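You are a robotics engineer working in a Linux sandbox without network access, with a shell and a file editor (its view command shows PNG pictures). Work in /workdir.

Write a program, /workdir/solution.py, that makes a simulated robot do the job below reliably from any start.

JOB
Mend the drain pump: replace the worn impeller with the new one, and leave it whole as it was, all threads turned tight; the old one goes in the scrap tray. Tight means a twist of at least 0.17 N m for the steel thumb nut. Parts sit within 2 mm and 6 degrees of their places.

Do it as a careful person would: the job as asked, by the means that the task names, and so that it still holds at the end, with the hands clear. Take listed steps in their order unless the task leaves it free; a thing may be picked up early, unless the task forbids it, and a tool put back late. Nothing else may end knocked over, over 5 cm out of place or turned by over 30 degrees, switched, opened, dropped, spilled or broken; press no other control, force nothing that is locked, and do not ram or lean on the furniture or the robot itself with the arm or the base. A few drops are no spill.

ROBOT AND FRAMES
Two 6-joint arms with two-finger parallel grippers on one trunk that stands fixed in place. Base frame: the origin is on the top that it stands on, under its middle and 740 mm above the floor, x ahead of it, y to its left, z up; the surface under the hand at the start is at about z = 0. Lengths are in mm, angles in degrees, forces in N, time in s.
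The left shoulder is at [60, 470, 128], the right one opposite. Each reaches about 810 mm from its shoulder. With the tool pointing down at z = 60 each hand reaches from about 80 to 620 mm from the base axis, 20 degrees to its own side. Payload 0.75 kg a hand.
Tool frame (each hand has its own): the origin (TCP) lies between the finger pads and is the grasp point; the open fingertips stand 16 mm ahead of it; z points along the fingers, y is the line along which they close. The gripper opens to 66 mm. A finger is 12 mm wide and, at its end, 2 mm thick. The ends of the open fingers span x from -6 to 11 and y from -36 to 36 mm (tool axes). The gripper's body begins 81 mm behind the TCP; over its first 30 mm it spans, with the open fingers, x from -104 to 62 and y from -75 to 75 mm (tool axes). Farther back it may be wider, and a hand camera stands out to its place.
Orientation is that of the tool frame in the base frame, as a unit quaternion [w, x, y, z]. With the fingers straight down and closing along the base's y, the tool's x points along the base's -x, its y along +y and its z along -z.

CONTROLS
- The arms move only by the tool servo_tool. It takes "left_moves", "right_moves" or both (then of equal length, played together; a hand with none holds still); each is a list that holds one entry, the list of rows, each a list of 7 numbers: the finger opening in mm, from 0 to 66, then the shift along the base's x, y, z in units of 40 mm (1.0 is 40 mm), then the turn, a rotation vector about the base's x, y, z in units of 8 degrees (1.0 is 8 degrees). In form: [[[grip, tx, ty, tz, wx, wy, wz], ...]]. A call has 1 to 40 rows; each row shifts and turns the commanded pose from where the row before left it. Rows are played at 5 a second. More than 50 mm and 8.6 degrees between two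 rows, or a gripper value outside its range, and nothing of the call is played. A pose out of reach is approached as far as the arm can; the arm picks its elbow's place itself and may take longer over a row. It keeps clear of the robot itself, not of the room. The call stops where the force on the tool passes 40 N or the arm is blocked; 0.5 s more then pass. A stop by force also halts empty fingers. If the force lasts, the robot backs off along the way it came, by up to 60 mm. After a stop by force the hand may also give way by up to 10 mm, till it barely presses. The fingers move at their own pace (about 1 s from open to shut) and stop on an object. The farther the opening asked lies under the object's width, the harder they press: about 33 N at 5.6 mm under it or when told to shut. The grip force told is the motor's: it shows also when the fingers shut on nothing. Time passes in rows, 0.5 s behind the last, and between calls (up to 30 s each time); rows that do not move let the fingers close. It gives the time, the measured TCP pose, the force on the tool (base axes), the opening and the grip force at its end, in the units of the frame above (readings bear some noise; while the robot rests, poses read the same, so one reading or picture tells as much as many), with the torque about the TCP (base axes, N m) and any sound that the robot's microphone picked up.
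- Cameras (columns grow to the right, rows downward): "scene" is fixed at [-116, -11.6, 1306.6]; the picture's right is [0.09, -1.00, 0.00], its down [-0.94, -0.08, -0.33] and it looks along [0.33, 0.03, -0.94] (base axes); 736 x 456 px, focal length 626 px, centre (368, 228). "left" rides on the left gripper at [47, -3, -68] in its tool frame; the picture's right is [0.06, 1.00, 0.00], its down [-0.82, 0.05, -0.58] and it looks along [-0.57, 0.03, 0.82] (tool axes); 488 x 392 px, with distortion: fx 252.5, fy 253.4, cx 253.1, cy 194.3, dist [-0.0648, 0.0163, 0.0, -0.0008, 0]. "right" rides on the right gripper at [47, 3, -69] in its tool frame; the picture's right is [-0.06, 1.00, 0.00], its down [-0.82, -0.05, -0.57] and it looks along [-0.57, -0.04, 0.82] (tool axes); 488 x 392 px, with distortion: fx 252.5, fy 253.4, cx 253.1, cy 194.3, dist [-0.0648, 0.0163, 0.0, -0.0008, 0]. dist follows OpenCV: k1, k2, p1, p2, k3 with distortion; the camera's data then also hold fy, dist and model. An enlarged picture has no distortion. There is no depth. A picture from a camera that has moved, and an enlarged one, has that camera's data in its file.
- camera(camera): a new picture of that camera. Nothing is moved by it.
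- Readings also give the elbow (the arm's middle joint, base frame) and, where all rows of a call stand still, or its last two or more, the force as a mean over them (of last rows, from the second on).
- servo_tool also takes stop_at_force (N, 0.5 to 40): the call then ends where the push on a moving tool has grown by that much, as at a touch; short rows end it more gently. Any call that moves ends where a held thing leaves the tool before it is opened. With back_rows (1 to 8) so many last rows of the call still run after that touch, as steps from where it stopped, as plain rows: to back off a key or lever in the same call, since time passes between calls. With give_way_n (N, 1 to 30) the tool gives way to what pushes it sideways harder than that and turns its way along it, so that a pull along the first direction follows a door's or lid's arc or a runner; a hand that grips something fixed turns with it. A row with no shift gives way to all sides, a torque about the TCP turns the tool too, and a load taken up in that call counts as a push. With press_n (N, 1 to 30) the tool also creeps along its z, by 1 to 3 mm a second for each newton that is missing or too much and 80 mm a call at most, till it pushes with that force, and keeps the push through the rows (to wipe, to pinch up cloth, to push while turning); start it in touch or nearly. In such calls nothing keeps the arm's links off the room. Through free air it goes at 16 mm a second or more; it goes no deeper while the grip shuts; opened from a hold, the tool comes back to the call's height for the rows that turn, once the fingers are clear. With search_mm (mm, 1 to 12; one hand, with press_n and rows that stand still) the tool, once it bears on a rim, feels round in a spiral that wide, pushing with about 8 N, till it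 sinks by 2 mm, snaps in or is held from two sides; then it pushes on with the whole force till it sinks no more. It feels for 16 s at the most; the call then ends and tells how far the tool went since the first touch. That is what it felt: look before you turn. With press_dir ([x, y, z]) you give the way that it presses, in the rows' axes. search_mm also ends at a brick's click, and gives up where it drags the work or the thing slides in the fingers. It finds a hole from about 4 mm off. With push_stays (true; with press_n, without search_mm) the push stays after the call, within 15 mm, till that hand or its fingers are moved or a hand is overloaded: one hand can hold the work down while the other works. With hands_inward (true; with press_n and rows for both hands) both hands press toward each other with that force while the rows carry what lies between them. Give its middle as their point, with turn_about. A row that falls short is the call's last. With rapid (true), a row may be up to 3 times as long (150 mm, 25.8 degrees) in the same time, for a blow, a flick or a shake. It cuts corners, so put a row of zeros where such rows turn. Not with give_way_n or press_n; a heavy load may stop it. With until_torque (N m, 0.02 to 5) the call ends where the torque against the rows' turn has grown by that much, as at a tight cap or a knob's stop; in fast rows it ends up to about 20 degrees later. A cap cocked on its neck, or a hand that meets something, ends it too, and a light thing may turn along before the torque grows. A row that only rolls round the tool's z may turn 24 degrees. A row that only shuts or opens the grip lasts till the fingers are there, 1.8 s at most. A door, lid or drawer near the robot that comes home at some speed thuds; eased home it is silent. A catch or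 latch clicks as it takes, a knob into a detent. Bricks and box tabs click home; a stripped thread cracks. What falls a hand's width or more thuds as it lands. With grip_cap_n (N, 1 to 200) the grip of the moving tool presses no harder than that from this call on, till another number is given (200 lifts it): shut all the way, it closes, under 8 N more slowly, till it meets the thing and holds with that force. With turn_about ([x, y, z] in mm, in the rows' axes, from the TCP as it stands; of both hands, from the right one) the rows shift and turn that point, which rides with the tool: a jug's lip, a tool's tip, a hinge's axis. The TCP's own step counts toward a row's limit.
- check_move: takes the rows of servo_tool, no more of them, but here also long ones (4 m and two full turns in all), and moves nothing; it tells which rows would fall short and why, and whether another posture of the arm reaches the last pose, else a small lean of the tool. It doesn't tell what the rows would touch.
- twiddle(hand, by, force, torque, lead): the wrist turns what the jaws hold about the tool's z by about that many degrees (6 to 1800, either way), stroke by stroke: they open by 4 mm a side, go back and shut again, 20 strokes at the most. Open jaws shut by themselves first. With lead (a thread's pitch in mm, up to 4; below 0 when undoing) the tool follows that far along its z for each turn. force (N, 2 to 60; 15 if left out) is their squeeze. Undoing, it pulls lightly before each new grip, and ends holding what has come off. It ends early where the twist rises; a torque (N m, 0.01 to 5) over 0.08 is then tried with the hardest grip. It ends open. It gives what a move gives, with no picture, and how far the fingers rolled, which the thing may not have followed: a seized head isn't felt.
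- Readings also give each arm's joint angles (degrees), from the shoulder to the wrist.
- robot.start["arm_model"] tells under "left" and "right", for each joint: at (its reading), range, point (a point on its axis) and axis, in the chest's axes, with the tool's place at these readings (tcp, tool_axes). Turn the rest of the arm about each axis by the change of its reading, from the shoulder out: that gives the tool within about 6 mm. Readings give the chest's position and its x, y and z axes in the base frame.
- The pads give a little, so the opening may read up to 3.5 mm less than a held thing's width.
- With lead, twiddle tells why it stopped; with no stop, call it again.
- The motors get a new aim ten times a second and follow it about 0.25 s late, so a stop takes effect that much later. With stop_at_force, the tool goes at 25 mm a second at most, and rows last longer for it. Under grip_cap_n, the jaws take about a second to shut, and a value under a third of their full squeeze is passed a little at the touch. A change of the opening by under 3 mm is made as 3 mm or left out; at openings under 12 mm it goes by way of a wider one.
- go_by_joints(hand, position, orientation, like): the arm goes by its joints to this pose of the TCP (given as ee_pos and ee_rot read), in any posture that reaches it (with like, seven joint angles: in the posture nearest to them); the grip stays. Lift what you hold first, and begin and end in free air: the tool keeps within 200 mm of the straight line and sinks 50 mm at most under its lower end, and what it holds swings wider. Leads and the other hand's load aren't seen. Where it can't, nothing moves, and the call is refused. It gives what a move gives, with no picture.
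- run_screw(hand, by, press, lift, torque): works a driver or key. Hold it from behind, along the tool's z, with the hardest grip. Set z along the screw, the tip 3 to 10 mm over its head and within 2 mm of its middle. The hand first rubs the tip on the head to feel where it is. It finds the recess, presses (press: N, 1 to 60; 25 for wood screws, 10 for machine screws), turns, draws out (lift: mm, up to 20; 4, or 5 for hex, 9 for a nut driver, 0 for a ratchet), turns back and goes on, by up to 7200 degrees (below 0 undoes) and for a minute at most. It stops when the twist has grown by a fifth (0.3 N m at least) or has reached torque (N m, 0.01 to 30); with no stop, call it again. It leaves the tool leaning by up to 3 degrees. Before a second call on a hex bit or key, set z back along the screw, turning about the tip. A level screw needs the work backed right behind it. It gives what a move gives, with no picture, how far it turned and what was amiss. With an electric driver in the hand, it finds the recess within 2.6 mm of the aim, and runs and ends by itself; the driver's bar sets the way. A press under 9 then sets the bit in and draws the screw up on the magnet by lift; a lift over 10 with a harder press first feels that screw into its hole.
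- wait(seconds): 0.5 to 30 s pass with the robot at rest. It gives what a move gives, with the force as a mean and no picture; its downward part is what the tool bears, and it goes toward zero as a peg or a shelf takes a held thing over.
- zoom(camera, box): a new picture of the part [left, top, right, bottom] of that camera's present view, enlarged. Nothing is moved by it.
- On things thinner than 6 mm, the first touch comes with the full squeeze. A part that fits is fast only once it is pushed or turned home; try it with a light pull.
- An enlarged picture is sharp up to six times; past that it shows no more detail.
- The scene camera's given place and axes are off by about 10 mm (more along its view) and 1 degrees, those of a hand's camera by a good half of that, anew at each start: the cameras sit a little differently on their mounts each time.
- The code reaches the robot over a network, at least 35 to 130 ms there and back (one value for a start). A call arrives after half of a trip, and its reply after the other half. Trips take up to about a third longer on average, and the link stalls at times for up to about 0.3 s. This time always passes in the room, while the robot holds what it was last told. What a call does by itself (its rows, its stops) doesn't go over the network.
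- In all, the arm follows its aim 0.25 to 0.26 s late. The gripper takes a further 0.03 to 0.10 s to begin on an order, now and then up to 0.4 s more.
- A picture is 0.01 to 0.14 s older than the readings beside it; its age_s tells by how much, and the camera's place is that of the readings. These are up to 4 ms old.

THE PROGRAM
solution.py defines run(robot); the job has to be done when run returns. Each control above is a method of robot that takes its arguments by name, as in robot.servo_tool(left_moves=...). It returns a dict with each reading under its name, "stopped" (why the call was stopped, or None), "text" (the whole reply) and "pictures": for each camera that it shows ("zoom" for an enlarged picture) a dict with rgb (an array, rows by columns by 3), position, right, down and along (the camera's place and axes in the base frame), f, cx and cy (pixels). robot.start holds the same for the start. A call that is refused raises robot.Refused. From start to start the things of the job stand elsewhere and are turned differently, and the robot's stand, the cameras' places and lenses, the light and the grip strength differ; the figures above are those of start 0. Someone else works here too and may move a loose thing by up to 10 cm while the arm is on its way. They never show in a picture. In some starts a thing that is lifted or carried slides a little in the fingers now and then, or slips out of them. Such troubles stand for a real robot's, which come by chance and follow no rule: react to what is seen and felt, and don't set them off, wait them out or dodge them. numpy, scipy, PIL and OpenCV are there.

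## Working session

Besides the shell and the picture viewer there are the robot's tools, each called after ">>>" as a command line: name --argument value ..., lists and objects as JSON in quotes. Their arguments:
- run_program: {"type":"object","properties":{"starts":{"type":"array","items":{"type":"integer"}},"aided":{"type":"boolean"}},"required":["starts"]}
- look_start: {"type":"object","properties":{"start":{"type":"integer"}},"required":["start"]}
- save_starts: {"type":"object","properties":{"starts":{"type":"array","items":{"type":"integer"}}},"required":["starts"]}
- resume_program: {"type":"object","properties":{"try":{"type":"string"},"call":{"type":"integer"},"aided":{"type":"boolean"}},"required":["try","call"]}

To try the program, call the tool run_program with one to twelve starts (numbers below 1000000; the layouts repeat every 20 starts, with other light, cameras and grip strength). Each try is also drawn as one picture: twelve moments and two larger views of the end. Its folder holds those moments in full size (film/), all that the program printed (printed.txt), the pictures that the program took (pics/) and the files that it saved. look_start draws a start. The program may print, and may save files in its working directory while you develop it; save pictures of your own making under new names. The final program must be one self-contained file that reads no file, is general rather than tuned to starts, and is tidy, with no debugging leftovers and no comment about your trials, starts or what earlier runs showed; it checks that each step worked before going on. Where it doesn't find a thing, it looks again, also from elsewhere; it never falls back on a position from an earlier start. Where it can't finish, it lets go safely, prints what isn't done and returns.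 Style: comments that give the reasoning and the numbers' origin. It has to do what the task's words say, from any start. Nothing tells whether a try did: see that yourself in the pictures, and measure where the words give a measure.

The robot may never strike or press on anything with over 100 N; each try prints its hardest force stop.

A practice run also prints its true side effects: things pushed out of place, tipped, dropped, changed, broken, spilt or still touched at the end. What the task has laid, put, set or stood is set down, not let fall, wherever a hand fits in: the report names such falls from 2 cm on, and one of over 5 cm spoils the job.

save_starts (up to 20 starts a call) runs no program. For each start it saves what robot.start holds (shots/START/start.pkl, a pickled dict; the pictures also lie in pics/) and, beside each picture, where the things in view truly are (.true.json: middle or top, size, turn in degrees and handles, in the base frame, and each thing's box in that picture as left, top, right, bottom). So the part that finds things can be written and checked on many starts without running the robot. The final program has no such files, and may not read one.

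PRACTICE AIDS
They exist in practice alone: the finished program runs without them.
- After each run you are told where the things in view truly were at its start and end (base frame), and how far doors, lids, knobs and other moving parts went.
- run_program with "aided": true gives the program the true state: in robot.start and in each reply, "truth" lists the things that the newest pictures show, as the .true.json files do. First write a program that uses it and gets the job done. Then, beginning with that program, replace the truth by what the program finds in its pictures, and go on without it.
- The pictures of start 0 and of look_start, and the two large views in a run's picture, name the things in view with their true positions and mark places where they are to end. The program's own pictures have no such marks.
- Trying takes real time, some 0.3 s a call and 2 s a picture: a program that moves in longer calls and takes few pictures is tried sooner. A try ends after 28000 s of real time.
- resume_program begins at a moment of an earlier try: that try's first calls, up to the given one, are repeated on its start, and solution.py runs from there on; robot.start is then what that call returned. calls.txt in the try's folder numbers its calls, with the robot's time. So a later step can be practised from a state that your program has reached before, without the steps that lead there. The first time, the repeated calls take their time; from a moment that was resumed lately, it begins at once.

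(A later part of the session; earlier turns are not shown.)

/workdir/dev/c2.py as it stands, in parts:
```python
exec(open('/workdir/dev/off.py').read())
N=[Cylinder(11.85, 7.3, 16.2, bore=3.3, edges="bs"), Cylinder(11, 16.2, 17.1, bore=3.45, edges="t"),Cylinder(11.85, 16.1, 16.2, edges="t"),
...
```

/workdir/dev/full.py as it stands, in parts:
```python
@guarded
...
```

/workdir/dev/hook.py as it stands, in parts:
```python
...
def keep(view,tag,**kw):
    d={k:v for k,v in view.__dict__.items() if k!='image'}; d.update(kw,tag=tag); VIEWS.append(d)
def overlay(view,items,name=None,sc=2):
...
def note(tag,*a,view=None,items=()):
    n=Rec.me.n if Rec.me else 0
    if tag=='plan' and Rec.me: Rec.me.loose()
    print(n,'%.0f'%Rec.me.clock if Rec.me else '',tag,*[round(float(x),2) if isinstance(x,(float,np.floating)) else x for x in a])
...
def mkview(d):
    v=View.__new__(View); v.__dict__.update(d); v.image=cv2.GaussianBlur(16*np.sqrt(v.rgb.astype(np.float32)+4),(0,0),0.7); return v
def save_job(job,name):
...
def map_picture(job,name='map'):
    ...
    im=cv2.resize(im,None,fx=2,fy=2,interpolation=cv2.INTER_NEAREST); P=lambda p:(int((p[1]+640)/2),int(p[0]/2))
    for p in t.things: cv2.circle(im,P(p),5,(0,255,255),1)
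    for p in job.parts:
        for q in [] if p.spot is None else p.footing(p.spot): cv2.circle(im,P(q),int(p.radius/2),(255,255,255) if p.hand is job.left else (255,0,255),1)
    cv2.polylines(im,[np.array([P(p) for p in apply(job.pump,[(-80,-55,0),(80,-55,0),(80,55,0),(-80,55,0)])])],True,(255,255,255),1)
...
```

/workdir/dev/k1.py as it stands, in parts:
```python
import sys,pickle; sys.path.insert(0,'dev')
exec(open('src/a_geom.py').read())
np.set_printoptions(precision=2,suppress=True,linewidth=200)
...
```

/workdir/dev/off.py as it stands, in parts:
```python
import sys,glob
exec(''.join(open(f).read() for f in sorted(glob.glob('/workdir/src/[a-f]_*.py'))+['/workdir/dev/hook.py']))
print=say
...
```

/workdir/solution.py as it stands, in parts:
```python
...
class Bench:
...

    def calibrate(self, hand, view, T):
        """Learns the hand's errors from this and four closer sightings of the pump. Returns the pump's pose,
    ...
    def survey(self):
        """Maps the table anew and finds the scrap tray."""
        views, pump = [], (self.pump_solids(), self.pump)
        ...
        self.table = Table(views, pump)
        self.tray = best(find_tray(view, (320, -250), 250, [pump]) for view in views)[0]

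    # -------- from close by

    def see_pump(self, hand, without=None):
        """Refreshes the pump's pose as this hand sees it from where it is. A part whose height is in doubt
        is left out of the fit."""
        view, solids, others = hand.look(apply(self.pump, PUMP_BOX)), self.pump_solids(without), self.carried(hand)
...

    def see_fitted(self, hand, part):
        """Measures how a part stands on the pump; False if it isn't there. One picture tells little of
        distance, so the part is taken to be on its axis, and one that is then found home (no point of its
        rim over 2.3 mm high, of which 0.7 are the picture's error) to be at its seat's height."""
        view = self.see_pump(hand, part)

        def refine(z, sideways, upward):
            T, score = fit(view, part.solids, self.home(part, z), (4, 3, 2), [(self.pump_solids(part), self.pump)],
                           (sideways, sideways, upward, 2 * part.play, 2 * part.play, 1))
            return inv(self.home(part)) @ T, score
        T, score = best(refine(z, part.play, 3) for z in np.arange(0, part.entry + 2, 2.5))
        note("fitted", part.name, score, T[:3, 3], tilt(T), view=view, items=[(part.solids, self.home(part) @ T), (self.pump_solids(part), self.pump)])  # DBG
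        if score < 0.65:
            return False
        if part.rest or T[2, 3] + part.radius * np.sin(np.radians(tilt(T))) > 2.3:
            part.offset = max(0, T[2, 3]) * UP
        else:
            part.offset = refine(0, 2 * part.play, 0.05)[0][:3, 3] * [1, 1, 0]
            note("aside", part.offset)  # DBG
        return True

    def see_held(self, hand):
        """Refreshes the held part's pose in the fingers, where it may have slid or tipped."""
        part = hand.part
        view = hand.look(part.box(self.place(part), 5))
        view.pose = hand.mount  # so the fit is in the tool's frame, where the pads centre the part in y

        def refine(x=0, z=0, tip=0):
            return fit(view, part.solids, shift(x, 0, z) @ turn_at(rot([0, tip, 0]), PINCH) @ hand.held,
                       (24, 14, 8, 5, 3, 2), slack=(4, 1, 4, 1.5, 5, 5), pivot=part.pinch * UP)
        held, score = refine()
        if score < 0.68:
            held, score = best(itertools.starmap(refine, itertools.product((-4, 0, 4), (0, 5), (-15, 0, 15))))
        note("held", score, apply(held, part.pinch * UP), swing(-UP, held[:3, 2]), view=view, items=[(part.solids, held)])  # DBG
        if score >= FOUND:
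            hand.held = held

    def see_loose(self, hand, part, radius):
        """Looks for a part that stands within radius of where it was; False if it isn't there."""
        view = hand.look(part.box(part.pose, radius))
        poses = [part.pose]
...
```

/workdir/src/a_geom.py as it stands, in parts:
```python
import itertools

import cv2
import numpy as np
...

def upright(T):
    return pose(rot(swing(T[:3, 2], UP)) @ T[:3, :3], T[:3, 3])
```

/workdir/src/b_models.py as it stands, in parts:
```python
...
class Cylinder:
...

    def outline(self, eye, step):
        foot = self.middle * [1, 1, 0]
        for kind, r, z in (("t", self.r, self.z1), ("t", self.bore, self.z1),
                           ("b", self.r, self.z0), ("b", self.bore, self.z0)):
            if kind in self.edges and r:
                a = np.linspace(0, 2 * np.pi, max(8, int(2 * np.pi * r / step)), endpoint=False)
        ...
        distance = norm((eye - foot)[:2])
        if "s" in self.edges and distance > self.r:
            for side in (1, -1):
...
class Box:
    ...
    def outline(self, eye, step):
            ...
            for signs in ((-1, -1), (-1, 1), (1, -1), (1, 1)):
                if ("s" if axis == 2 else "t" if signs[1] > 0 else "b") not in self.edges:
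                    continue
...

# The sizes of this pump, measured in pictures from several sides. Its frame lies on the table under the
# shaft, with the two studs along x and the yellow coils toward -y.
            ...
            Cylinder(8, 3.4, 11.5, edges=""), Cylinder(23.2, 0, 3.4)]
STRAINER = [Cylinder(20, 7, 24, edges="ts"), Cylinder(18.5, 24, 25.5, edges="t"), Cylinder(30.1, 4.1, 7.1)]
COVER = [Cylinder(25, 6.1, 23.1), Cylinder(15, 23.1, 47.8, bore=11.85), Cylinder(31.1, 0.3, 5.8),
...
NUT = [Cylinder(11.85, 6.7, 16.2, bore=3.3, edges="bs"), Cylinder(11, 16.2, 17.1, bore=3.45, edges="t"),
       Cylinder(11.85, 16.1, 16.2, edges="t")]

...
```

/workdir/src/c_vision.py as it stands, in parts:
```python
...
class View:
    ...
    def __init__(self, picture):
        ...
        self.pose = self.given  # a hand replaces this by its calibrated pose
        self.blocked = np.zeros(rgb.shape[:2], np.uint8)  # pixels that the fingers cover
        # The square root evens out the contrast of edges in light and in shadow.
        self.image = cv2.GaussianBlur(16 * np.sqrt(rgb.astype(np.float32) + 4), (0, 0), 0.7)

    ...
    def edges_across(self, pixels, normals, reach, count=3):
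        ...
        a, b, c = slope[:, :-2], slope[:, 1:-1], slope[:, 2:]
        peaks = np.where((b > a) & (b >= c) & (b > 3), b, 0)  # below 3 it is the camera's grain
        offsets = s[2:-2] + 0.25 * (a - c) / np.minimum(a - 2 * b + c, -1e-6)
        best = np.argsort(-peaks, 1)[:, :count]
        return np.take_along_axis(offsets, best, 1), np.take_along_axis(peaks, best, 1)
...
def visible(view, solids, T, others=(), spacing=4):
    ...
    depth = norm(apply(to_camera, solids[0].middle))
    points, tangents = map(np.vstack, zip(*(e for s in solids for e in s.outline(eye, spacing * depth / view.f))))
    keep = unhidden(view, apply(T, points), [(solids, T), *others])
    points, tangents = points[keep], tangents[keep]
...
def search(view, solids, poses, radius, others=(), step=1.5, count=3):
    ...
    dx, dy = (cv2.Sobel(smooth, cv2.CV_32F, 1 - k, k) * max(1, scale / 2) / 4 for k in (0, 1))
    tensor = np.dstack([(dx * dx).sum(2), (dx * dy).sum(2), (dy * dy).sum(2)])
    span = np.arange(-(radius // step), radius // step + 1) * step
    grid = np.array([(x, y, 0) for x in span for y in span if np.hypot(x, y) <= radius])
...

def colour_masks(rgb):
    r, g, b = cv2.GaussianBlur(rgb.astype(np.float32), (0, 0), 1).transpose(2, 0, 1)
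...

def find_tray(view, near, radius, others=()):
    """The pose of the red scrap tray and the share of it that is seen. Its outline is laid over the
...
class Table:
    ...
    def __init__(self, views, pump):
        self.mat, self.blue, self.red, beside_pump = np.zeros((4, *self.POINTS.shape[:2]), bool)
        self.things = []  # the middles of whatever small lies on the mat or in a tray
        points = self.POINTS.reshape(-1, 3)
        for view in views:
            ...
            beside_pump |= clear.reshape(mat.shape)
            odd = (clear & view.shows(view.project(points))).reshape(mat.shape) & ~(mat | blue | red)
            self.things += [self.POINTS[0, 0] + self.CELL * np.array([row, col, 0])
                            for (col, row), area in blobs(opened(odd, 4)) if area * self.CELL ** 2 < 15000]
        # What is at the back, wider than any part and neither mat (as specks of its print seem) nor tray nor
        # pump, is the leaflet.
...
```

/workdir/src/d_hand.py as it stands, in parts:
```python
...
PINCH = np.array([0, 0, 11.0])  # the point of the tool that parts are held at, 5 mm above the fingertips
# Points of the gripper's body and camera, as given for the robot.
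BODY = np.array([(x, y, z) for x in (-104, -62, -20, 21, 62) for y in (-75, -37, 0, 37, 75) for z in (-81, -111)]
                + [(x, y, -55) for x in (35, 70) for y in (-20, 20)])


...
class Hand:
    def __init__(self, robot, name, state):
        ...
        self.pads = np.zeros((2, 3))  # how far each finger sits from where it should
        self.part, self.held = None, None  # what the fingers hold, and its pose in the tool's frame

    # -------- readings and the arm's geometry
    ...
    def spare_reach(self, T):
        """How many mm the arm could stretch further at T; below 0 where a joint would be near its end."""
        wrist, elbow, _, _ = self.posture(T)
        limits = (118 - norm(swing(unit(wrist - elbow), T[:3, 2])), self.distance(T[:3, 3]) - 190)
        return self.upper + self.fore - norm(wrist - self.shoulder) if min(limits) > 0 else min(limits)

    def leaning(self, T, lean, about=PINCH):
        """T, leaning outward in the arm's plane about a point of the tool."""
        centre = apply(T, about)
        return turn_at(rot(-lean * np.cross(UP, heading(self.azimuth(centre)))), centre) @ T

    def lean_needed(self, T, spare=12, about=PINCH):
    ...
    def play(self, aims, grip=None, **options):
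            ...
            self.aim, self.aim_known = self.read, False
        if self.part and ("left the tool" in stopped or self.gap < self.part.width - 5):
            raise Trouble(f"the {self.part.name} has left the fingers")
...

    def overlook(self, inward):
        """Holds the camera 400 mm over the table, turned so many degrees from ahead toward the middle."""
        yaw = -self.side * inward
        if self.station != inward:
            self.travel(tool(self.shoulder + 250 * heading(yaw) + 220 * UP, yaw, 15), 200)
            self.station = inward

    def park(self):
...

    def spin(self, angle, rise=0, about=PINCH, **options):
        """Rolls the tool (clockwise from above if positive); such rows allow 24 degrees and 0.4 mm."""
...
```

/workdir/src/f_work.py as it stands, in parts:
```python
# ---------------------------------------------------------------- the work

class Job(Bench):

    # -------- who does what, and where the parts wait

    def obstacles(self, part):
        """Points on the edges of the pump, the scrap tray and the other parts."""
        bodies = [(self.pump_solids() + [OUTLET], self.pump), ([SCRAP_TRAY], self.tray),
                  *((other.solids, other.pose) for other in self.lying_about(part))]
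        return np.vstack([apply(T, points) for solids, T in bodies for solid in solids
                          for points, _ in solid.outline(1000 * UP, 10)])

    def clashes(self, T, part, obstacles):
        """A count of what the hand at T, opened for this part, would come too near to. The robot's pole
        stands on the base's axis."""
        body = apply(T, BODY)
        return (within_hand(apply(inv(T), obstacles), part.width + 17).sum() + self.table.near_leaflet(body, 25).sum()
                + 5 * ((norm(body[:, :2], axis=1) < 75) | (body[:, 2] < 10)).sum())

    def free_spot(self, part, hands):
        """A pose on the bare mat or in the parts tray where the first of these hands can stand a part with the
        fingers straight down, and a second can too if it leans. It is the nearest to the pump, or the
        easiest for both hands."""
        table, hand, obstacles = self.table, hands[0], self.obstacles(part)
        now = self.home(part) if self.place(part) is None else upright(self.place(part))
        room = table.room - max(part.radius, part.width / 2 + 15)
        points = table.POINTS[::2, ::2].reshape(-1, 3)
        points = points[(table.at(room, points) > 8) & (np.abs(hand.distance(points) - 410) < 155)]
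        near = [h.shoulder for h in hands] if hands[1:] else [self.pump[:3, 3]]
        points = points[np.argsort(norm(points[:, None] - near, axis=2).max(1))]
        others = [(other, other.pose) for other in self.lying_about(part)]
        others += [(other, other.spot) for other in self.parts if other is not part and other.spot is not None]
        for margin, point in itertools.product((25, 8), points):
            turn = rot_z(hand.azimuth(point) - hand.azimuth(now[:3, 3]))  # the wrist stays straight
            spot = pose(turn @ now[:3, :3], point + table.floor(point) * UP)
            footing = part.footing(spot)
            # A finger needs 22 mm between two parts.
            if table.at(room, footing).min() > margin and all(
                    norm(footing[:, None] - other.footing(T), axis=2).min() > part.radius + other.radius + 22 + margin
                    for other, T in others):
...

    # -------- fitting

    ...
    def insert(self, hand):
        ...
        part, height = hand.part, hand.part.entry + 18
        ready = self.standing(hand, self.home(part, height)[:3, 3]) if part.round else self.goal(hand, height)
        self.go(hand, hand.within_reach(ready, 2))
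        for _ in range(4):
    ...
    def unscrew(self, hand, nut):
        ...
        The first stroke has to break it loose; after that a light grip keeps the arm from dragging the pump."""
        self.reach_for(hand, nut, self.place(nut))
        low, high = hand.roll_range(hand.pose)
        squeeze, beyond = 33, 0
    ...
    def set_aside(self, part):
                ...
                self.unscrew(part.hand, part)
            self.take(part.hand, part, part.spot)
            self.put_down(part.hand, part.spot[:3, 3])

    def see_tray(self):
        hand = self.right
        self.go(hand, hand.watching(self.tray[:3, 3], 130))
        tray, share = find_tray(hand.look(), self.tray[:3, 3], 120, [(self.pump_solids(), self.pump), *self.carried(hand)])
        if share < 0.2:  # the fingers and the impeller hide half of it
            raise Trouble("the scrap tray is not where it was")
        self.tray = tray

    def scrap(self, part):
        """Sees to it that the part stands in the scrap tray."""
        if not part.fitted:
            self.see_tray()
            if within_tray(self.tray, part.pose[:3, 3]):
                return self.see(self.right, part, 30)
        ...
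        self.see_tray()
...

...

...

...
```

View /workdir/m1.png

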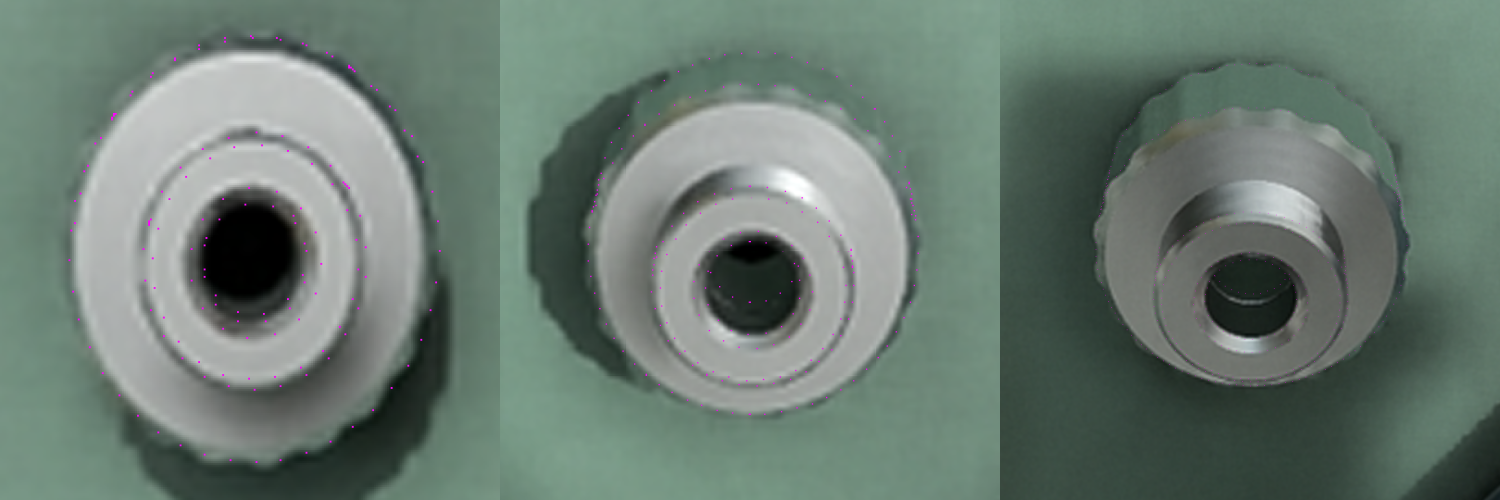

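```bash
cd /workdir && python3 - <<'E'
import re
def sub(f,a,b,n=1):
    s=open(f).read(); assert s.count(a)>=1,(f,a); assert n==0 or s.count(a)==n,(f,a,s.count(a)); open(f,'w').write(s.replace(a,b))
# ---- geom
sub('src/a_geom.py',"import itertools\n","import itertools\nfrom dataclasses import dataclass\n")
sub('src/a_geom.py','''def upright(T):
    return pose(rot(swing(T[:3, 2], UP)) @ T[:3, :3], T[:3, 3])
''','''def upright(T):
    return pose(rot(swing(T[:3, 2], UP)) @ T[:3, :3], T[:3, 3])


def around(middle, r, below, above):
    """The corners of an upright box round a point."""
    return middle + [(x, y, z) for x in (-r, r) for y in (-r, r) for z in (-below, above)]
''')
# ---- models
f='src/b_models.py'
sub(f,'''    def outline(self, eye, step):
        foot =''','''    def outline(self, eye, step, edges):
        foot =''')
sub(f,"if kind in self.edges and r:","if kind in edges and r:")
sub(f,'if "s" in self.edges and distance','if "s" in edges and distance')
sub(f,'''    def outline(self, eye, step):
        lo, hi''','''    def outline(self, eye, step, edges):
        lo, hi''')
sub(f,"not in self.edges:","not in edges:")
sub(f,'''# The sizes of this pump''','''def skeleton(solids, step):
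    """Points along all the edges of these solids."""
    return np.vstack([points for solid in solids for points, _ in solid.outline(1000 * UP, step, "tbs")])


# The sizes of this pump''')
sub(f,'''       Cylinder(11.85, 16.1, 16.2, edges="t")]''','''       Cylinder(11.85, 16.1, 16.2, edges="t"), Cylinder(6.7, 0, 6.7, bore=4.1, edges="bs")]''')
sub(f,'''Cylinder(18.5, 24, 25.5, edges="t"), Cylinder(30.1, 4.1, 7.1)]''','''Cylinder(18.5, 24, 25.5, edges="t"), Cylinder(30.1, 4.1, 7.1),
            Cylinder(25, 0, 4.1, edges="b")]''')
# ---- vision
f='src/c_vision.py'
sub(f,"for e in s.outline(eye, spacing * depth / view.f))))","\n                                            for e in s.outline(eye, spacing * depth / view.f, s.edges))))")
sub(f,"for s in solids \n","for s in solids\n")
sub(f,'''  # pixels that the fingers cover
''','''  # pixels that the fingers cover
        self.unclaimed = np.ones(rgb.shape[:2], np.float32)  # 0 on edges that belong to known things
''')
sub(f,'''        peaks = np.where((b > a) & (b >= c) & (b > 3), b, 0)  # below 3 it is the camera's grain
''','''        peaks = np.where((b > a) & (b >= c) & (b > 3), b, 0)  # below 3 it is the camera's grain
        peaks *= self.sample(line[:, 2:-2], self.unclaimed) > 0.5
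''')
sub(f,"(dy * dy).sum(2)])\n","(dy * dy).sum(2)]) * view.unclaimed[..., None]\n")
sub(f,'''def colour_masks(rgb):''','''def claim(view, bodies):
    """Keeps the edges of these bodies, where the picture shows them, from being taken for something else's."""
    for solids, T in bodies:
        T, score = fit(view, solids, T, (8, 5, 3, 2), slack=(3, 1))
        for pixel in match(view, solids, T, spacing=1)[1] if score > 0.45 else ():
            cv2.circle(view.unclaimed, np.round(pixel).astype(int), 2, 0, -1)


def colour_masks(rgb):''')
sub(f,'''def find_tray(view''','''def odd_things(view, bodies):
    """Where the picture shows something of a part's size that is neither mat nor tray nor one of these bodies."""
    masks = colour_masks(view.rgb)
    known = (mat_mask(view.rgb) | masks["blue"] | masks["red"]) | view.blocked
    for solids, T in bodies:
        for solid in solids:
            pixels = np.clip(view.project(apply(T, skeleton([solid], 4))), -2000, 2000)
            cv2.fillConvexPoly(known, cv2.convexHull(np.round(pixels).astype(np.int32)), 1)
    for pixel, area in blobs(opened(known == 0, 4), 3):
        point = view.on_plane(pixel, 12)
        if 60 < area * (norm(point - view.pose[:3, 3]) / view.f) ** 2 < 9000:  # mm2, with its shadow
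            yield point * [1, 1, 0]


def find_tray(view''')
sub(f,'''        self.things = []  # the middles of whatever small lies on the mat or in a tray
''','')
sub(f,'''            odd = (clear & view.shows(view.project(points))).reshape(mat.shape) & ~(mat | blue | red)
            self.things += [self.POINTS[0, 0] + self.CELL * np.array([row, col, 0])
                            for (col, row), area in blobs(opened(odd, 4)) if area * self.CELL ** 2 < 15000]
''','')
# ---- hand
f='src/d_hand.py'
sub(f,'''# Points of the gripper's body and camera, as given for the robot.
BODY = np.array([(x, y, z) for x in (-104, -62, -20, 21, 62) for y in (-75, -37, 0, 37, 75) for z in (-81, -111)]
                + [(x, y, -55) for x in (35, 70) for y in (-20, 20)])
''','''# Points of the gripper's body, its camera and the wrist, as given for the robot.
BODY = np.array([(x, y, z) for x in (-104, -62, -20, 21, 62) for y in (-75, -37, 0, 37, 75) for z in (-81, -111)]
                + [(x, y, -55) for x in (35, 70) for y in (-20, 20)]
                + [(x, y, -230) for x in (-45, 45) for y in (-45, 45)])
TURNS = (0, 45, -45, 90, -90, 22, -22, 68, -68, 112, -112, 135, -135, 158, -158, 180)  # of the wrist, by preference
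''')
sub(f,'''        self.part, self.held = None, None  # what the fingers hold, and its pose in the tool's frame
''','''        self.part, self.held, self.width = None, None, 0  # what the fingers hold, its pose in them, across how much
''')
sub(f,'''        wrist, elbow, _, _ = self.posture(T)
        limits = (118 - norm(swing(unit(wrist - elbow), T[:3, 2])), self.distance(T[:3, 3]) - 190)
        return self.upper + self.fore - norm(wrist - self.shoulder) if min(limits) > 0 else min(limits)
''','''        wrist, elbow, _, _ = self.posture(T)
        limits = (118 - norm(swing(unit(wrist - elbow), T[:3, 2])), self.distance(T[:3, 3]) - 190)
        return self.upper + self.fore - norm(wrist - self.shoulder) if min(limits) > 0 else min(limits)

    def at_ease(self, T):
        """Whether the arm reaches T with the wrist well bent, and rolled far less than it can be."""
        wrist, elbow, across, _ = self.posture(T)
        return self.spare_reach(T) >= 8 and np.cross(unit(wrist - elbow), T[:3, 2]) @ across > 0.25 and abs(self.roll(T)) < 137
''')
sub(f,"self.gap < self.part.width - 5):","self.gap < self.width - 5):")
sub(f,'''    def overlook(self, inward):
        """Holds the camera 400 mm over the table, turned so many degrees from ahead toward the middle."""
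        yaw = -self.side * inward
        if self.station != inward:
            self.travel(tool(self.shoulder + 250 * heading(yaw) + 220 * UP, yaw, 15), 200)
            self.station = inward
''','''    def overlooking(self, inward, lean=15):
        """A pose with the camera 400 mm over the table, turned so many degrees from ahead toward the middle."""
        return tool(self.shoulder + 250 * heading(-self.side * inward) + 220 * UP, -self.side * inward, lean)

    def overlook(self, inward):
        if self.station != inward:
            self.travel(self.overlooking(inward), 200)
            self.station = inward
''')
sub(f,'''    def spin(self, angle''','''    def back_out(self, length):
        """Draws the tool back along its fingers."""
        self.play(self.path(self.aim, self.within_reach(self.aim @ shift(z=-length), min(2, self.spare_reach(self.aim))), 7))

    def spin(self, angle''')
E
cat > src/e_job.py <<'E'
# ---------------------------------------------------------------- the parts, and seeing them

PITCH, THREAD = 1, 6  # a nut comes free 6 mm above its seat, after six turns
TIGHT = 0.28  # the 0.17 N m that are asked, and a margin for a reading that is good to 0.05
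FOUND = 0.58  # a right fit finds 0.6 to 0.95 of a model's edges, a wrong one about 0.4
# Colours, as ranges of green / red and blue / red that allow for the cameras' casts.
GREY, BROWN, TEAL = ((0.9, 1.25), (0.77, 1.35)), ((0.65, 0.97), (0.35, 0.77)), ((1.7, 4), (1.4, 4))


@dataclass(eq=False)
class Part:
    name: str
    solids: list
    colour: tuple
    radius: float
    seat: np.ndarray  # where its foot sits in the pump's frame
    play: float  # how loosely it sits there
    entry: float  # how far above its seat it first meets the pump
    grips: tuple  # at which heights and across how many mm it can be held, the usual one first
    lying: tuple  # the tilts at which it can come to rest after a fall, from its outline and its centre of mass
    rights: float  # from up to this tilt it falls back on its foot, less a third for safety
    squeeze: float = 33
    wiggle: float = 7  # by how many degrees it is turned to and fro as it goes in
    push: float = 5  # and with how many N at the most
    rest: float = 0  # how far above its seat it stands when it is put on
    ears: float = 0  # how far they stand out beyond the radius
    fitted: bool = True  # on or in its seat
    pose: np.ndarray = None  # where it is while it is neither fitted nor held
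    hand: Hand = None  # the hand that takes it off and fits it
    misses: int = 0  # how often the fingers have missed it

    def __post_init__(self):
        self.offset = np.zeros(3)  # from its seat, while it is fitted
        self.pinch, self.width = self.grips[0]
        self.points = skeleton(self.solids, 4)
        self.height = self.points[:, 2].max()

    @property
    def rise(self):
        return self.offset[2]

    @property
    def seated(self):
        """Home, or for a nut at least on its thread and not on top of its stud."""
        return self.fitted and self.rise <= 1.6 * self.rest

    def middle(self, T):
        return apply(T, self.height / 2 * UP)

    def lowest(self, T):
        return apply(T, self.points)[:, 2].min()

    def resting(self, R, point):
        """Its pose when it is turned by R and rests on the level of this point, with its middle over it."""
        T = pose(R, point - self.middle(pose(R)))
        return shift(z=point[2] - self.lowest(T)) @ T

    def box(self, T, margin=0):
        corners = apply(T, around(np.zeros(3), self.radius + self.ears, 0, self.height))
        return np.vstack([around(corner, margin, 0, 0) for corner in corners])

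    def footing(self, T):
        """The middles of circles of the part's radius that cover it at T."""
        return apply(T, [(x, 0, self.height / 2) for x in (-self.ears, 0, self.ears)])

    def shows_its_colour(self, view, T, others):
        inside = apply(T, np.vstack([solid.middle + 0.7 * (skeleton([solid], 4) - solid.middle) for solid in self.solids]))
        pixels = view.project(inside[unhidden(view, inside, others)])
        col, row = pixels[view.shows(pixels)].astype(int).T
        rgb = view.rgb[row, col] + 3.0
        return len(rgb) > 5 and all(lo < np.median(rgb[:, k] / rgb[:, 0]) < hi for k, (lo, hi) in enumerate(self.colour, 1))

    def fits(self, view, poses, radius, others, slack):
        """The best fits of the part in a picture, from these poses and all within radius of them."""
        if self.ears:  # first its round body, then their direction
            poses, radius = [T @ pose(rot_z(yaw)) for T in search(view, self.solids[:3], poses, radius, step=2)
                             for yaw in range(-90, 90, 3)], 2
        fits = (fit(view, self.solids, T, (12, 8, 5, 3, 2), others, slack, self.height / 2 * UP)
                for T in search(view, self.solids, poses, radius, step=max(1.5, radius / 35)))
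        return [(T, score) for T, score in fits if self.shows_its_colour(view, T, others)]


class Bench:
    """What is known of the things on the table, and the looking that keeps it true."""

    def __init__(self, robot):
        state = dict(robot.start)
        self.left, self.right = self.hands = [Hand(robot, name, state) for name in ("left", "right")]
        self.nuts = [Part("thumb nut", NUT, GREY, radius=12, seat=np.array([x, 0, 95.3]), play=0.4, entry=16.1,
                          grips=((11, 23),), lying=(52, 90, 180), rights=20, rest=THREAD) for x in (-STUD, STUD)]
        self.cover = Part("cover", COVER, GREY, radius=31, seat=89.2 * UP, play=0.6, entry=22.2, ears=41,
                          grips=((35, 29), (3, 61)), lying=(111, 127, 143, 180), rights=50, wiggle=1.2)
        self.strainer = Part("strainer", STRAINER, TEAL, radius=30, seat=82.1 * UP, play=0.6, entry=4.1,
                             grips=((19, 39), (5.6, 59)), lying=(120, 180), rights=50, squeeze=14)  # thin plastic
        self.worn, self.new = (Part(name, IMPELLER, colour, radius=24, seat=68.2 * UP, play=0.1, entry=15.5,
                                    grips=((20.5, 15), (1.7, 46)), lying=(123, 180), rights=50, wiggle=40, push=11)
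                               for name, colour in (("worn impeller", BROWN), ("new impeller", GREY)))
        self.new.fitted = False
        self.parts = [*self.nuts, self.cover, self.strainer, self.worn, self.new]
        self.pump = self.table = self.tray = None

    def home(self, part, above=0):
        return self.pump @ shift(*(part.seat + above * UP))

    def place(self, part):
        hand = self.holder(part)
        return hand.pose @ hand.held if hand else self.home(part) @ shift(*part.offset) if part.fitted else part.pose

    def pump_solids(self, without=None):
        return MOTOR + [solid.moved(part.seat + part.offset) for part in self.parts
                        if part.fitted and part is not without for solid in part.solids]

    def lying_about(self, without=None):
        return [part for part in self.parts if part is not without and not part.fitted and part.pose is not None]

    def bodies(self, without):
        return [(self.pump_solids(without), self.pump), *((part.solids, part.pose) for part in self.lying_about(without))]

    def other(self, hand):
        return self.right if hand is self.left else self.left

    def hand_for(self, point):
        return min(self.hands, key=lambda hand: hand.distance(point))

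    def holder(self, part):
        return next((hand for hand in self.hands if hand.part is part), None)

    def carried(self, hand):
        return [(hand.part.solids, self.place(hand.part))] if hand.part else []

    def go(self, hand, target, **options):
        """Brings one hand to a pose, with the other out of its way. The fingers, or what they hold, pass 25 mm
        over the pump and whatever has fallen on it."""
        top = max([137 if self.cover.fitted else 112] + [apply(part.pose, part.points)[:, 2].max() for part in self.lying_about()])
        hanging = max(apply(T, PINCH)[2] - hand.part.lowest(T @ hand.held) for T in (hand.pose, target)) if hand.part else 5
        self.other(hand).park()
        hand.travel(target, top + 25 + hanging, **options)

    # -------- from high up

    def find_pump(self, hand, inward):
        """Looks for the pump round its last place and at whatever is as yellow as its coils. Returns the
        picture and the pose, or None. The leaflet's drawings of it fit by up to 0.55, so more is asked."""
        def guesses():
            if self.pump is not None:
                yield self.pump[:3, 3] + 30 * UP, 110, [self.pump @ pose(rot_z(yaw)) for yaw in range(-30, 31, 6)], 0.62
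            whole = hand.look()
            for pixel, _ in blobs(colour_masks(whole.rgb)["yellow"], 5)[:4]:
                coils, eye = whole.on_plane(pixel, COILS[2]), whole.pose[:3, 3]
                if min(norm(coils - other.shoulder) for other in self.hands) < 680:
                    # Until it is calibrated, the camera's aim is up to 7 degrees off, and so the distance by 12 %.
                    yield coils, 15, [pose(rot_z(yaw), eye + k * (coils - eye)) @ shift(*-COILS)
                                      for k in (0.88, 1, 1.12) for yaw in range(0, 360, 6)], 0.7
        self.other(hand).park()
        hand.overlook(inward if self.pump is None else inward - 55 - hand.side * hand.azimuth(self.pump[:3, 3]))
        solids = self.pump_solids()
        for middle, radius, poses, enough in guesses():
            view = hand.look(around(middle, radius / 2 + 85, 30, 70), 4)
            T, score = best(fit(view, solids, T, (14, 10, 8, 6, 4, 3, 2), (), (40, 8), 60 * UP)
                            for T in search(view, solids, poses, radius, step=3, count=5))
            if T is not None: note("found", score, middle, T[:3, 3], bearing(T[:3, 0]), tilt(T), view=view, items=[(solids, T)])  # DBG
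            if score >= enough:
                return view, T
        return None

E
python3 - <<'E'
old=open('/workdir/old/src5/e_job.py').read()
a=old.index("    def calibrate(self, hand, view, T):"); b=old.index("    def see_fitted(self")
mid=old[a:b]
mid=mid.replace('''        """Maps the table anew and finds the scrap tray."""''','''        """Maps the table anew, finds the scrap tray and gives each part to a hand that reaches its seat upright.
        The scrap tray is on the right and the parts tray on the left, so an impeller may have to change hands."""''')
mid=mid.replace('''250, [pump]) for view in views)[0]
''','''250, [pump]) for view in views)[0]
        for part in self.parts:
            seat = self.home(part)[:3, 3]
            wish = {self.worn: self.right, self.new: self.left}.get(part, self.hand_for(self.pump[:3, 3]))
            part.hand = wish if wish.distance(seat) < 545 else self.hand_for(seat)
        note("plan", self.tray[:3, 3], [p.hand.name for p in self.parts])  # DBG
''')
rest='''    def see_fitted(self, hand, part):
        """Measures how a part stands on the pump; False if it isn't there. One picture tells little of
        distance, so the part is taken to be on its axis, and one that is then found home (no point of its
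        rim over 2.3 mm high, of which 0.7 are the picture's error) to be at its seat's height."""
        view, others = self.see_pump(hand, part), [(self.pump_solids(part), self.pump)]

        def refine(z, sideways, upward):
            T, score = fit(view, part.solids, self.home(part, z), (4, 3, 2), others,
                           (sideways, sideways, upward, 2 * part.play, 2 * part.play, 1))
            return inv(self.home(part)) @ T, score
        T, score = best(refine(z, part.play, 3) for z in np.arange(0, part.entry + 2, 2.5))
        note("fitted", part.name, score, T[:3, 3], tilt(T), view=view, items=[(part.solids, self.home(part) @ T), *others])  # DBG
        # The pump's own rims can stand in for two thirds of a part's edges, but not of the impeller's.
        if score < (0.55 if part.solids is IMPELLER else 0.72) or not part.shows_its_colour(view, self.home(part) @ T, others):
            return False
        if part.rest or T[2, 3] + part.radius * np.sin(np.radians(tilt(T))) > 2.3:
            part.offset = max(0, T[2, 3]) * UP
        else:
            part.offset = refine(0, 2 * part.play, 0.05)[0][:3, 3] * [1, 1, 0]
        return True

    def see_held(self, hand):
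        """Refreshes the held part's pose in the fingers, where it may have slid or tipped."""
        part = hand.part
        view = hand.look(part.box(self.place(part), 5))
        view.pose = hand.mount  # so the fit is in the tool's frame, where the pads centre the part in y
        pinch = apply(inv(hand.held), PINCH)

        def refine(x=0, z=0, tip=0):
            return fit(view, part.solids, shift(x, 0, z) @ turn_at(rot([0, tip, 0]), PINCH) @ hand.held,
                       (24, 14, 8, 5, 3, 2), slack=(4, 1, 4, 1.5, 5, 5), pivot=pinch)
        held, score = refine()
        if score < 0.68:
            held, score = best(itertools.starmap(refine, itertools.product((-4, 0, 4), (0, 5), (-15, 0, 15))))
        note("held", score, apply(held, pinch), swing(-UP, held[:3, 2]), view=view, items=[(part.solids, held)])  # DBG
        if score >= FOUND:
            hand.held = held

    def see(self, hand, part, radius):
        """Refreshes the pose of a part that should be within radius of where it was."""
        if part.fitted:
            return self.see_pump(hand)
        view, standing = hand.look(part.box(part.pose, radius)), tilt(part.pose) < 1
        slack = (5, 5, 2, 1, 1, 5) if standing else (5, 5)
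        T, score = best(part.fits(view, [part.pose], radius, [(self.pump_solids(), self.pump)], slack))
        note("loose", part.name, score, *([] if T is None else [T[:3, 3], T[:3, 3] - part.pose[:3, 3], tilt(T)]), view=view, items=[(part.solids, part.pose if T is None else T)])  # DBG
        if score < FOUND:
            raise Trouble(f"the {part.name} is not where it was")
        part.pose = upright(T) if standing else T

    # -------- parts that have got away

    def seat_free(self, part):
        return not any(other.fitted and (other.seat == part.seat).all() for other in self.parts if other is not part)

    def on_pump(self, part):
        """Looks whether a part is in or squarely over its seat."""
        part.fitted = self.seat_free(part)
        if part.fitted:
            self.go(part.hand, part.hand.watching(apply(self.home(part), part.pinch * UP), 75))
            part.fitted = self.see_fitted(part.hand, part)
        return part.fitted

    def seek(self, hand, part, point, radius):
        """Looks for a part that lies any way up, within radius of a point and about on its level. A round part
        seen from one end fits part of its model seen from the other, so the fit that accounts for the most
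        edges wins, not the one that misses the fewest."""
        view, others = hand.look(around(point, radius + part.radius + part.ears, 0, 2 * part.radius)), self.bodies(part)
        claim(view, others)
        unsure, found = 3 if point[2] < 10 else 12, []
        for tip in (0, 25, *part.lying):  # at 25 degrees it leans on something
            poses = [part.resting(rot_z(yaw) @ rot([tip, 0, 0]), point) for yaw in range(0, 360, 20 if tip % 180 else 360)]
            for T, score in part.fits(view, poses, radius, others, (8, 8, unsure, 8, 8, 10)):
                seen = match(view, part.solids, T, others)[0]
                length = 4 * len(seen) * norm(part.middle(T) - view.pose[:3, 3]) / view.f  # they are 4 pixels apart
                apart = all(norm(part.middle(T) - other.middle(self.place(other))) > 15
                            for other in self.parts if other is not part and self.place(other) is not None)
                if score >= FOUND and length > 4 * part.radius and part.lowest(T) > -4 and apart:
                    found.append((T, len(seen) * (score - 0.5)))
        T = best(found)[0]
        note("seek", part.name, point, *([] if T is None else [part.middle(T), part.lowest(T), tilt(T), [(round(tilt(T)), round(e)) for T, e in found]]), view=view, items=[(part.solids, T) for T in [T] if T is not None])  # DBG
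        if found:
            part.pose = turn_at(rot(swing(T[:3, 2], UP)), part.middle(T)) @ T if tilt(T) < 6 else T
        return bool(found)

    def inspect(self, part, radius):
        """Seeks a part from close above the place where it is thought to be."""
        middle = part.middle(part.pose)
        hand = self.hand_for(middle)
        self.go(hand, hand.watching(middle, 100))
        return self.seek(hand, part, np.r_[middle[:2], max(0, part.lowest(part.pose))], radius)

    def find_loose(self, part, near):
        """Looks for a part from above this point, from above the pump and then over the whole table. Each odd
        patch in a picture is enlarged, and so are the point and the pump, on which a part could hardly be
        told apart. What seems to be the part has to be borne out from close by."""
        near, pump = near * [1, 1, 0], self.pump[:3, 3] * [1, 1, 0]
        hands = sorted(self.hands, key=lambda hand: hand.distance(near))
        stations = [(hands[0], hands[0].watching(near, 230), [(near, 55)]),
                    (self.hand_for(pump), self.hand_for(pump).watching(pump + 50 * UP, 190),
                     [(pump + level * UP, 85) for level in (88, 112, 0, 48, 132)]),
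                    *((hand, hand.overlooking(inward, lean), []) for hand in hands
                      for inward, lean in ((65, 15), (15, 15), (10, -10), (60, -10)))]
        for hand, station, places in stations:
            part.pose = None
            self.go(hand, station)
            things = [point for point in odd_things(hand.look(), self.bodies(part))
                      if self.hand_for(point).distance(point) < 740 and not self.table.near_leaflet(point, 4)]
            things = sorted(things, key=lambda point: norm(point - near))[:6]
            for point, radius in [(point + self.table.floor(point) * UP, 30) for point in things] + places:
                if self.seek(hand, part, point, radius):
                    if self.inspect(part, 15):
                        return
                    part.pose = None
                    self.go(hand, station)
        part.pose = shift(*near)
        raise Trouble(f"the {part.name} is not to be found")

'''
open('/workdir/src/e_job.py','a').write(mid+rest)
old=open('/workdir/old/src5/f_work.py').read()
a=old.index("    # -------- fitting")
head='''# ---------------------------------------------------------------- the work

class Job(Bench):

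    # -------- how to take a part, and where to leave it

    def obstacles(self, part):
        """Points on the edges of the pump, the scrap tray and the other parts."""
        bodies = [*self.bodies(part), ([OUTLET], self.pump), ([SCRAP_TRAY], self.tray)]
        return np.vstack([apply(T, skeleton(solids, 10)) for solids, T in bodies])

    def faults(self, hand, T, width, obstacles):
        """A count of what speaks against the hand being at T, opened for this width: its reach, and whatever
        it would come too near to. The robot's pole stands on the base's axis."""
        if not hand.at_ease(T):
            return 1000
        body = apply(T, BODY)
        return (within_hand(apply(inv(T), obstacles), min(66, width + 17)).sum() + self.table.near_leaflet(body, 25).sum()
                + 20 * ((norm(body[:, :2], axis=1) < 75) | (body[:, 2] < 10)).sum())

    def grasps(self, hand, part, at, to=None):
        """Ways to take a loose part that is at this pose, each as the tool's slant against the part's axis, its
        pose and the width between the pads. First come those that suit the pose `to`, where the wrist is to
        be straight and may have to lean for the reach; then the others, the least slanted first."""
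        yaw, least = hand.azimuth(at[:3, 3]), 0
        if to is not None:
            there = apply(to, part.pinch * UP)
            least = hand.lean_needed(tool(there, hand.azimuth(there), at=PINCH), 18)
            if part.ears:
                yaw += wrap(hand.azimuth(there) + bearing(at[:3, 0]) - bearing(to[:3, 0]) - yaw, 180)
        if 15 < tilt(at) < 170:  # the pads are to close level
            yaw = bearing(at[:3, 2])
        tipped, own = rot(swing(UP, at[:3, 2])), apply(at, part.points)
        slants = [least, least + 7, least + 14] + [sign * slant for slant in range(0, 181, 7) for sign in (1, -1)]
        for slant, (height, width), turn in itertools.product(slants, part.grips, TURNS):
            centre = apply(at, height * UP)
            T = turn_at(tipped, centre) @ tool(centre, yaw + turn, slant, PINCH)
            if T[2, 2] < -0.57 and (width == part.width or tilt(at) > 90):  # the tool leans by 55 degrees at the most
                lift = max(0, own[:, 2].min() + 1.5 - apply(T, FINGERTIP * [1, 0, 1])[:, 2].min())
                T = shift(z=lift) @ T
                near = apply(inv(T), own)
                if lift < 4 and not within_hand(near[np.abs(near[:, 1]) > width / 2 + 2], 70, 1).any():
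                    yield slant - least, T, width

    def grasp(self, hand, part, to=None):
        """The best way to take a part: its faults, slant, tool pose and width. After a miss the next best is tried."""
        if part.fitted:
            here = apply(self.place(part), part.pinch * UP)
            points = [here] if to is None else [here, apply(to, part.pinch * UP)]
            lean = max(hand.lean_needed(tool(point, hand.azimuth(point), at=PINCH), 18) for point in points)
            return 0, 0, tool(here, hand.azimuth(here), lean, PINCH), part.width
        obstacles = self.obstacles(part)
        options = sorted(((self.faults(hand, T, width, obstacles), slant, T, width)
                          for slant, T, width in self.grasps(hand, part, part.pose, to)), key=lambda option: option[0])
        if not options:
            raise Trouble(f"the fingers can't get at the {part.name}")
        return options[part.misses % min(4, len(options))]

    def standing(self, hand, point, turn=0, tip=0):
        """The held part's pose on the level of this point, with the wrist turned and the part tipped so far."""
        R = (tool(point, hand.azimuth(point) + turn) @ hand.held)[:3, :3]
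        slant = swing(UP, R[:, 2])
        return hand.part.resting(rot(tip * unit(slant) - slant) @ R, point)

    def free_spot(self, hand, taker):
        """A pose for the held part on the bare mat or in the parts tray, from which `taker` can take it up.

        The tool can lean by 40 to 50 degrees either way before its body nears the table, so a fallen part is
        turned by about 90 degrees at a time: till it drops onto its foot, or else into a pose that it can lie in.
        """
        part, table, obstacles = hand.part, self.table, self.obstacles(hand.part)
        slant = norm(swing(-UP, hand.held[:3, 2]))
        tips = [0] if slant < 35 else [tip for tip in (*range(0, part.rights + 1, 10), *part.lying) if abs(tip - slant) < 55]
        room = table.room - max(part.radius, part.width / 2 + 15)
        points = table.POINTS[::4, ::4].reshape(-1, 3)
        points = points[np.abs(hand.distance(points) - 410) < 155]
        if taker is hand:  # near the pump, but not where both hands reach, for there parts change hands
            cost = norm(points - self.pump[:3, 3], axis=1) + 200 * (self.other(hand).distance(points) < 620)
        else:
            cost = np.maximum(hand.distance(points), taker.distance(points))

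        def serves(spot, margin, tip):
            footing = part.footing(spot)
            return (table.at(room, footing).min() > margin  # and a finger needs 22 mm between two parts
                    and all(norm(footing[:, None] - other.footing(other.pose), axis=2).min()
                            > part.radius + other.radius + 22 + margin for other in self.lying_about())
                    and not self.faults(hand, spot @ inv(hand.held), hand.width, obstacles))

        def reached(spot, tip):
            spot = spot if tip > part.rights else upright(spot)
            ways = itertools.takewhile(lambda way: abs(way[0]) <= max(35, tilt(spot) - 28), self.grasps(taker, part, spot))
            return any(not self.faults(taker, T, width, obstacles) for _, T, width in ways)
        for tip, margin in itertools.product(tips, (50, 25, 8) if slant >= 35 else (25, 8)):
            for point in [point for point in points[np.argsort(cost)] if table.at(room, point) > margin][:150]:
                spots = (self.standing(hand, point + table.floor(point) * UP, turn, tip) for turn in TURNS)
                spot = next((spot for spot in spots if serves(spot, margin, tip)), None)
                if spot is not None and reached(spot, tip):
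                    note("spot", spot[:3, 3], tip, margin, slant, hand.roll(spot @ inv(hand.held)))  # DBG
                    return spot
        raise Trouble(f"there is no free place for the {part.name}")

    # -------- taking and setting down

    def reach_for(self, hand, part, to=None):
        """Brings the open fingers round a part, with a look from 65 mm and one from 20 mm before it. Returns
        the width that they are to shut on."""
        for _ in range(3):
            before, (faults, slant, grasp, width) = self.place(part), self.grasp(hand, part, to)
            note("grasp", hand.name, faults, slant, width, hand.roll(grasp), tilt(grasp @ pose(DOWN)))  # DBG
            self.go(hand, hand.within_reach(grasp @ shift(z=-65), 8), grip=min(66, width + 17))
            self.see(hand, part, 30)
            if norm((self.place(part) - before)[:3, 3]) < 10:
                break
        near = hand.within_reach(self.place(part) @ inv(before) @ grasp @ shift(z=-20), 8)
        hand.move(near)
        hand.trim(near, within=(2, 5, 2))
        self.see(hand, part, 8)
        pinch = apply(self.place(part) @ inv(before) @ grasp, PINCH)
        grasp = shift(*(pinch - apply(near, PINCH + 20 * UP))) @ near @ shift(z=20) if tilt(before) > 6 else shift(*(pinch - apply(grasp, PINCH))) @ grasp
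        hand.nudge(*hand.error(grasp), rows=3)
        hand.trim(grasp)
        return width

    def take(self, hand, part, to=None):
        """Takes a part off the pump or the table, to be brought to this pose."""
        width = self.reach_for(hand, part, to)
        if abs(hand.set_grip(0, grip_cap_n=part.squeeze) - width) > 2.5:
            note("missed", hand.gap, view=hand.look())  # DBG
            part.misses += 1
            raise Trouble(f"the fingers miss the {part.name}")
        hand.part, hand.held, hand.width = part, inv(hand.pose) @ self.place(part), width
        if part.fitted:
            self.pull(hand, part.entry + 10)
        else:
            hand.rise(25)
        part.fitted, part.pose, part.misses = False, None, 0
        self.see_held(hand)

    def fetch(self, hand, part, to):
        """Gets a part into this hand, held as its pose `to` asks. A part that has fallen over, or that the hand
        gets at only aslant or not at all, is first stood in a better place."""
        for _ in range(6):
            first, taker = part.hand, hand
            if not part.fitted:
                ways = {each: self.grasp(each, part, to if each is hand else None) for each in (hand, self.other(hand))}
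                if ways[hand][0] == 0 and 0 <= ways[hand][1] < 15:
                    return self.take(hand, part, to)
                first = min(ways, key=lambda each: (ways[each][0], max(35, abs(ways[each][1]))))
                taker = hand if tilt(part.pose) < 35 else first
            elif first is hand:
                return self.take(hand, part, to)
            self.take(first, part)
            self.put_down(first, self.free_spot(first, taker))
        raise Trouble(f"the {part.name} can't be brought into the {hand.name} hand")

    def let_go(self, hand):
        hand.part = None
        hand.set_grip(min(66, hand.width + 14))
        hand.back_out(32)

    def put_down(self, hand, spot):
        """Lowers the held part into this pose on a level surface and lets go of it."""
        part, floor = hand.part, hand.part.lowest(spot)
        self.go(hand, hand.within_reach(shift(z=25) @ spot @ inv(hand.held), 3))
        self.see_held(hand)
        low = shift(z=12) @ spot @ inv(hand.held)
        hand.move(low)
        hand.trim(low, within=(6, 6, 2.5))
        free = hand.force[2]
        for _ in range(3):
            above = part.lowest(self.place(part)) - floor
            note("down", above, hand.force)  # DBG
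            if above < 1.5 or hand.force[2] - free > 6:  # the readings' height is good to 1.5 mm
                break
            hand.nudge(-(above + 1) * UP, rows=int(above / 5) + 1)
        part.pose = part.resting(spot[:3, :3], np.r_[part.middle(self.place(part))[:2], floor])
        self.let_go(hand)
        if tilt(spot) < 1 and hand.pose[2, 2] < -0.85:
            self.see(hand, part, 8)
        elif not self.inspect(part, 35):
            raise Trouble(f"the {part.name} is not where it was left")

'''
tail=old[a:]
def rep(a,b):
    global tail
    assert tail.count(a)==1,a
    tail=tail.replace(a,b)
rep("now[:3, 3])\n        return home @ pose(rot_z(yaw if part.round else 180 * round(yaw / 180)))","now[:3, 3])\n        return home @ pose(rot_z(180 * round(yaw / 180) if part.ears else yaw))")
rep('''        ready = self.standing(hand, self.home(part, height)[:3, 3]) if part.round else self.goal(hand, height)
''','''        ready = self.goal(hand, height) if part.ears else self.standing(hand, self.home(part, height)[:3, 3]) @ inv(hand.held)
''')
rep("        self.reach_for(hand, nut, self.place(nut))\n        low","        self.reach_for(hand, nut)\n        low")
rep("        self.reach_for(hand, nut, self.place(nut))\n        self.run_down","        self.reach_for(hand, nut)\n        self.run_down")
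rep('''            self.take(part.hand, part, part.spot)
            self.put_down(part.hand, part.spot[:3, 3])
''','''            self.take(part.hand, part)
            self.put_down(part.hand, self.free_spot(part.hand, part.hand))
''')
rep('''        self.put_down(self.right, apply(self.tray, TRAY_FLOOR * UP))
''','''        spots, obstacles = [self.standing(hand, apply(self.tray, TRAY_FLOOR * UP), turn) for turn in TURNS], self.obstacles(part)
        self.put_down(hand, min(spots, key=lambda spot: self.faults(hand, spot @ inv(hand.held), hand.width, obstacles)))
''')
rep('''        if not part.fitted:
            self.see_tray()
            if within_tray(self.tray, part.pose[:3, 3]):
                return self.see(self.right, part, 30)
        self.fetch(self.right, part, self.tray)
''','''        hand = self.right
        if not part.fitted:
            self.see_tray()
            if within_tray(self.tray, part.middle(part.pose)):
                return self.see(hand, part, 30)
        self.fetch(hand, part, self.tray)
''')
rep('''            if part and hand.gap > part.width - 5:
                self.put_down(hand, self.free_spot(part, (hand,))[:3, 3])
''','''            if part and hand.gap > hand.width - 5:
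                self.put_down(hand, self.free_spot(hand, hand))
''')
rep('''            hand.set_grip(max(hand.gap, 45))
            hand.park()
''','''            if hand.station is None:
                hand.set_grip(max(hand.gap, 45))
                hand.back_out(20)
            hand.park()
''')
rep('''else part.pose[:3, 3])
        self.plan()
''','''else part.pose[:3, 3])
''')
rep("        self.survey()\n        self.plan()\n","        self.survey()\n")
open('/workdir/src/f_work.py','w').write(head+tail)
h=open('/workdir/dev/hook.py').read()
h=h.replace("    for p in t.things: cv2.circle(im,P(p),5,(0,255,255),1)\n","").replace("for q in [] if p.spot is None else p.footing(p.spot)","for q in [] if p.pose is None else p.footing(p.pose)").replace("if k!='image'","if k not in('image','unclaimed')").replace("(0,0),0.7); return v","(0,0),0.7); v.unclaimed=np.ones(v.rgb.shape[:2],np.float32); return v").replace("if tag=='plan' and","if tag in('plan','seek','spot') and")
open('/workdir/dev/hook.py','w').write(h)
h=open('/workdir/dev/off.py').read().replace("(0,0),0.7); return v","(0,0),0.7); v.unclaimed=np.ones(v.rgb.shape[:2],np.float32); return v"); open('/workdir/dev/off.py','w').write(h)
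E
./b.sh dev/full.py && echo ok
```

```text
ok
```

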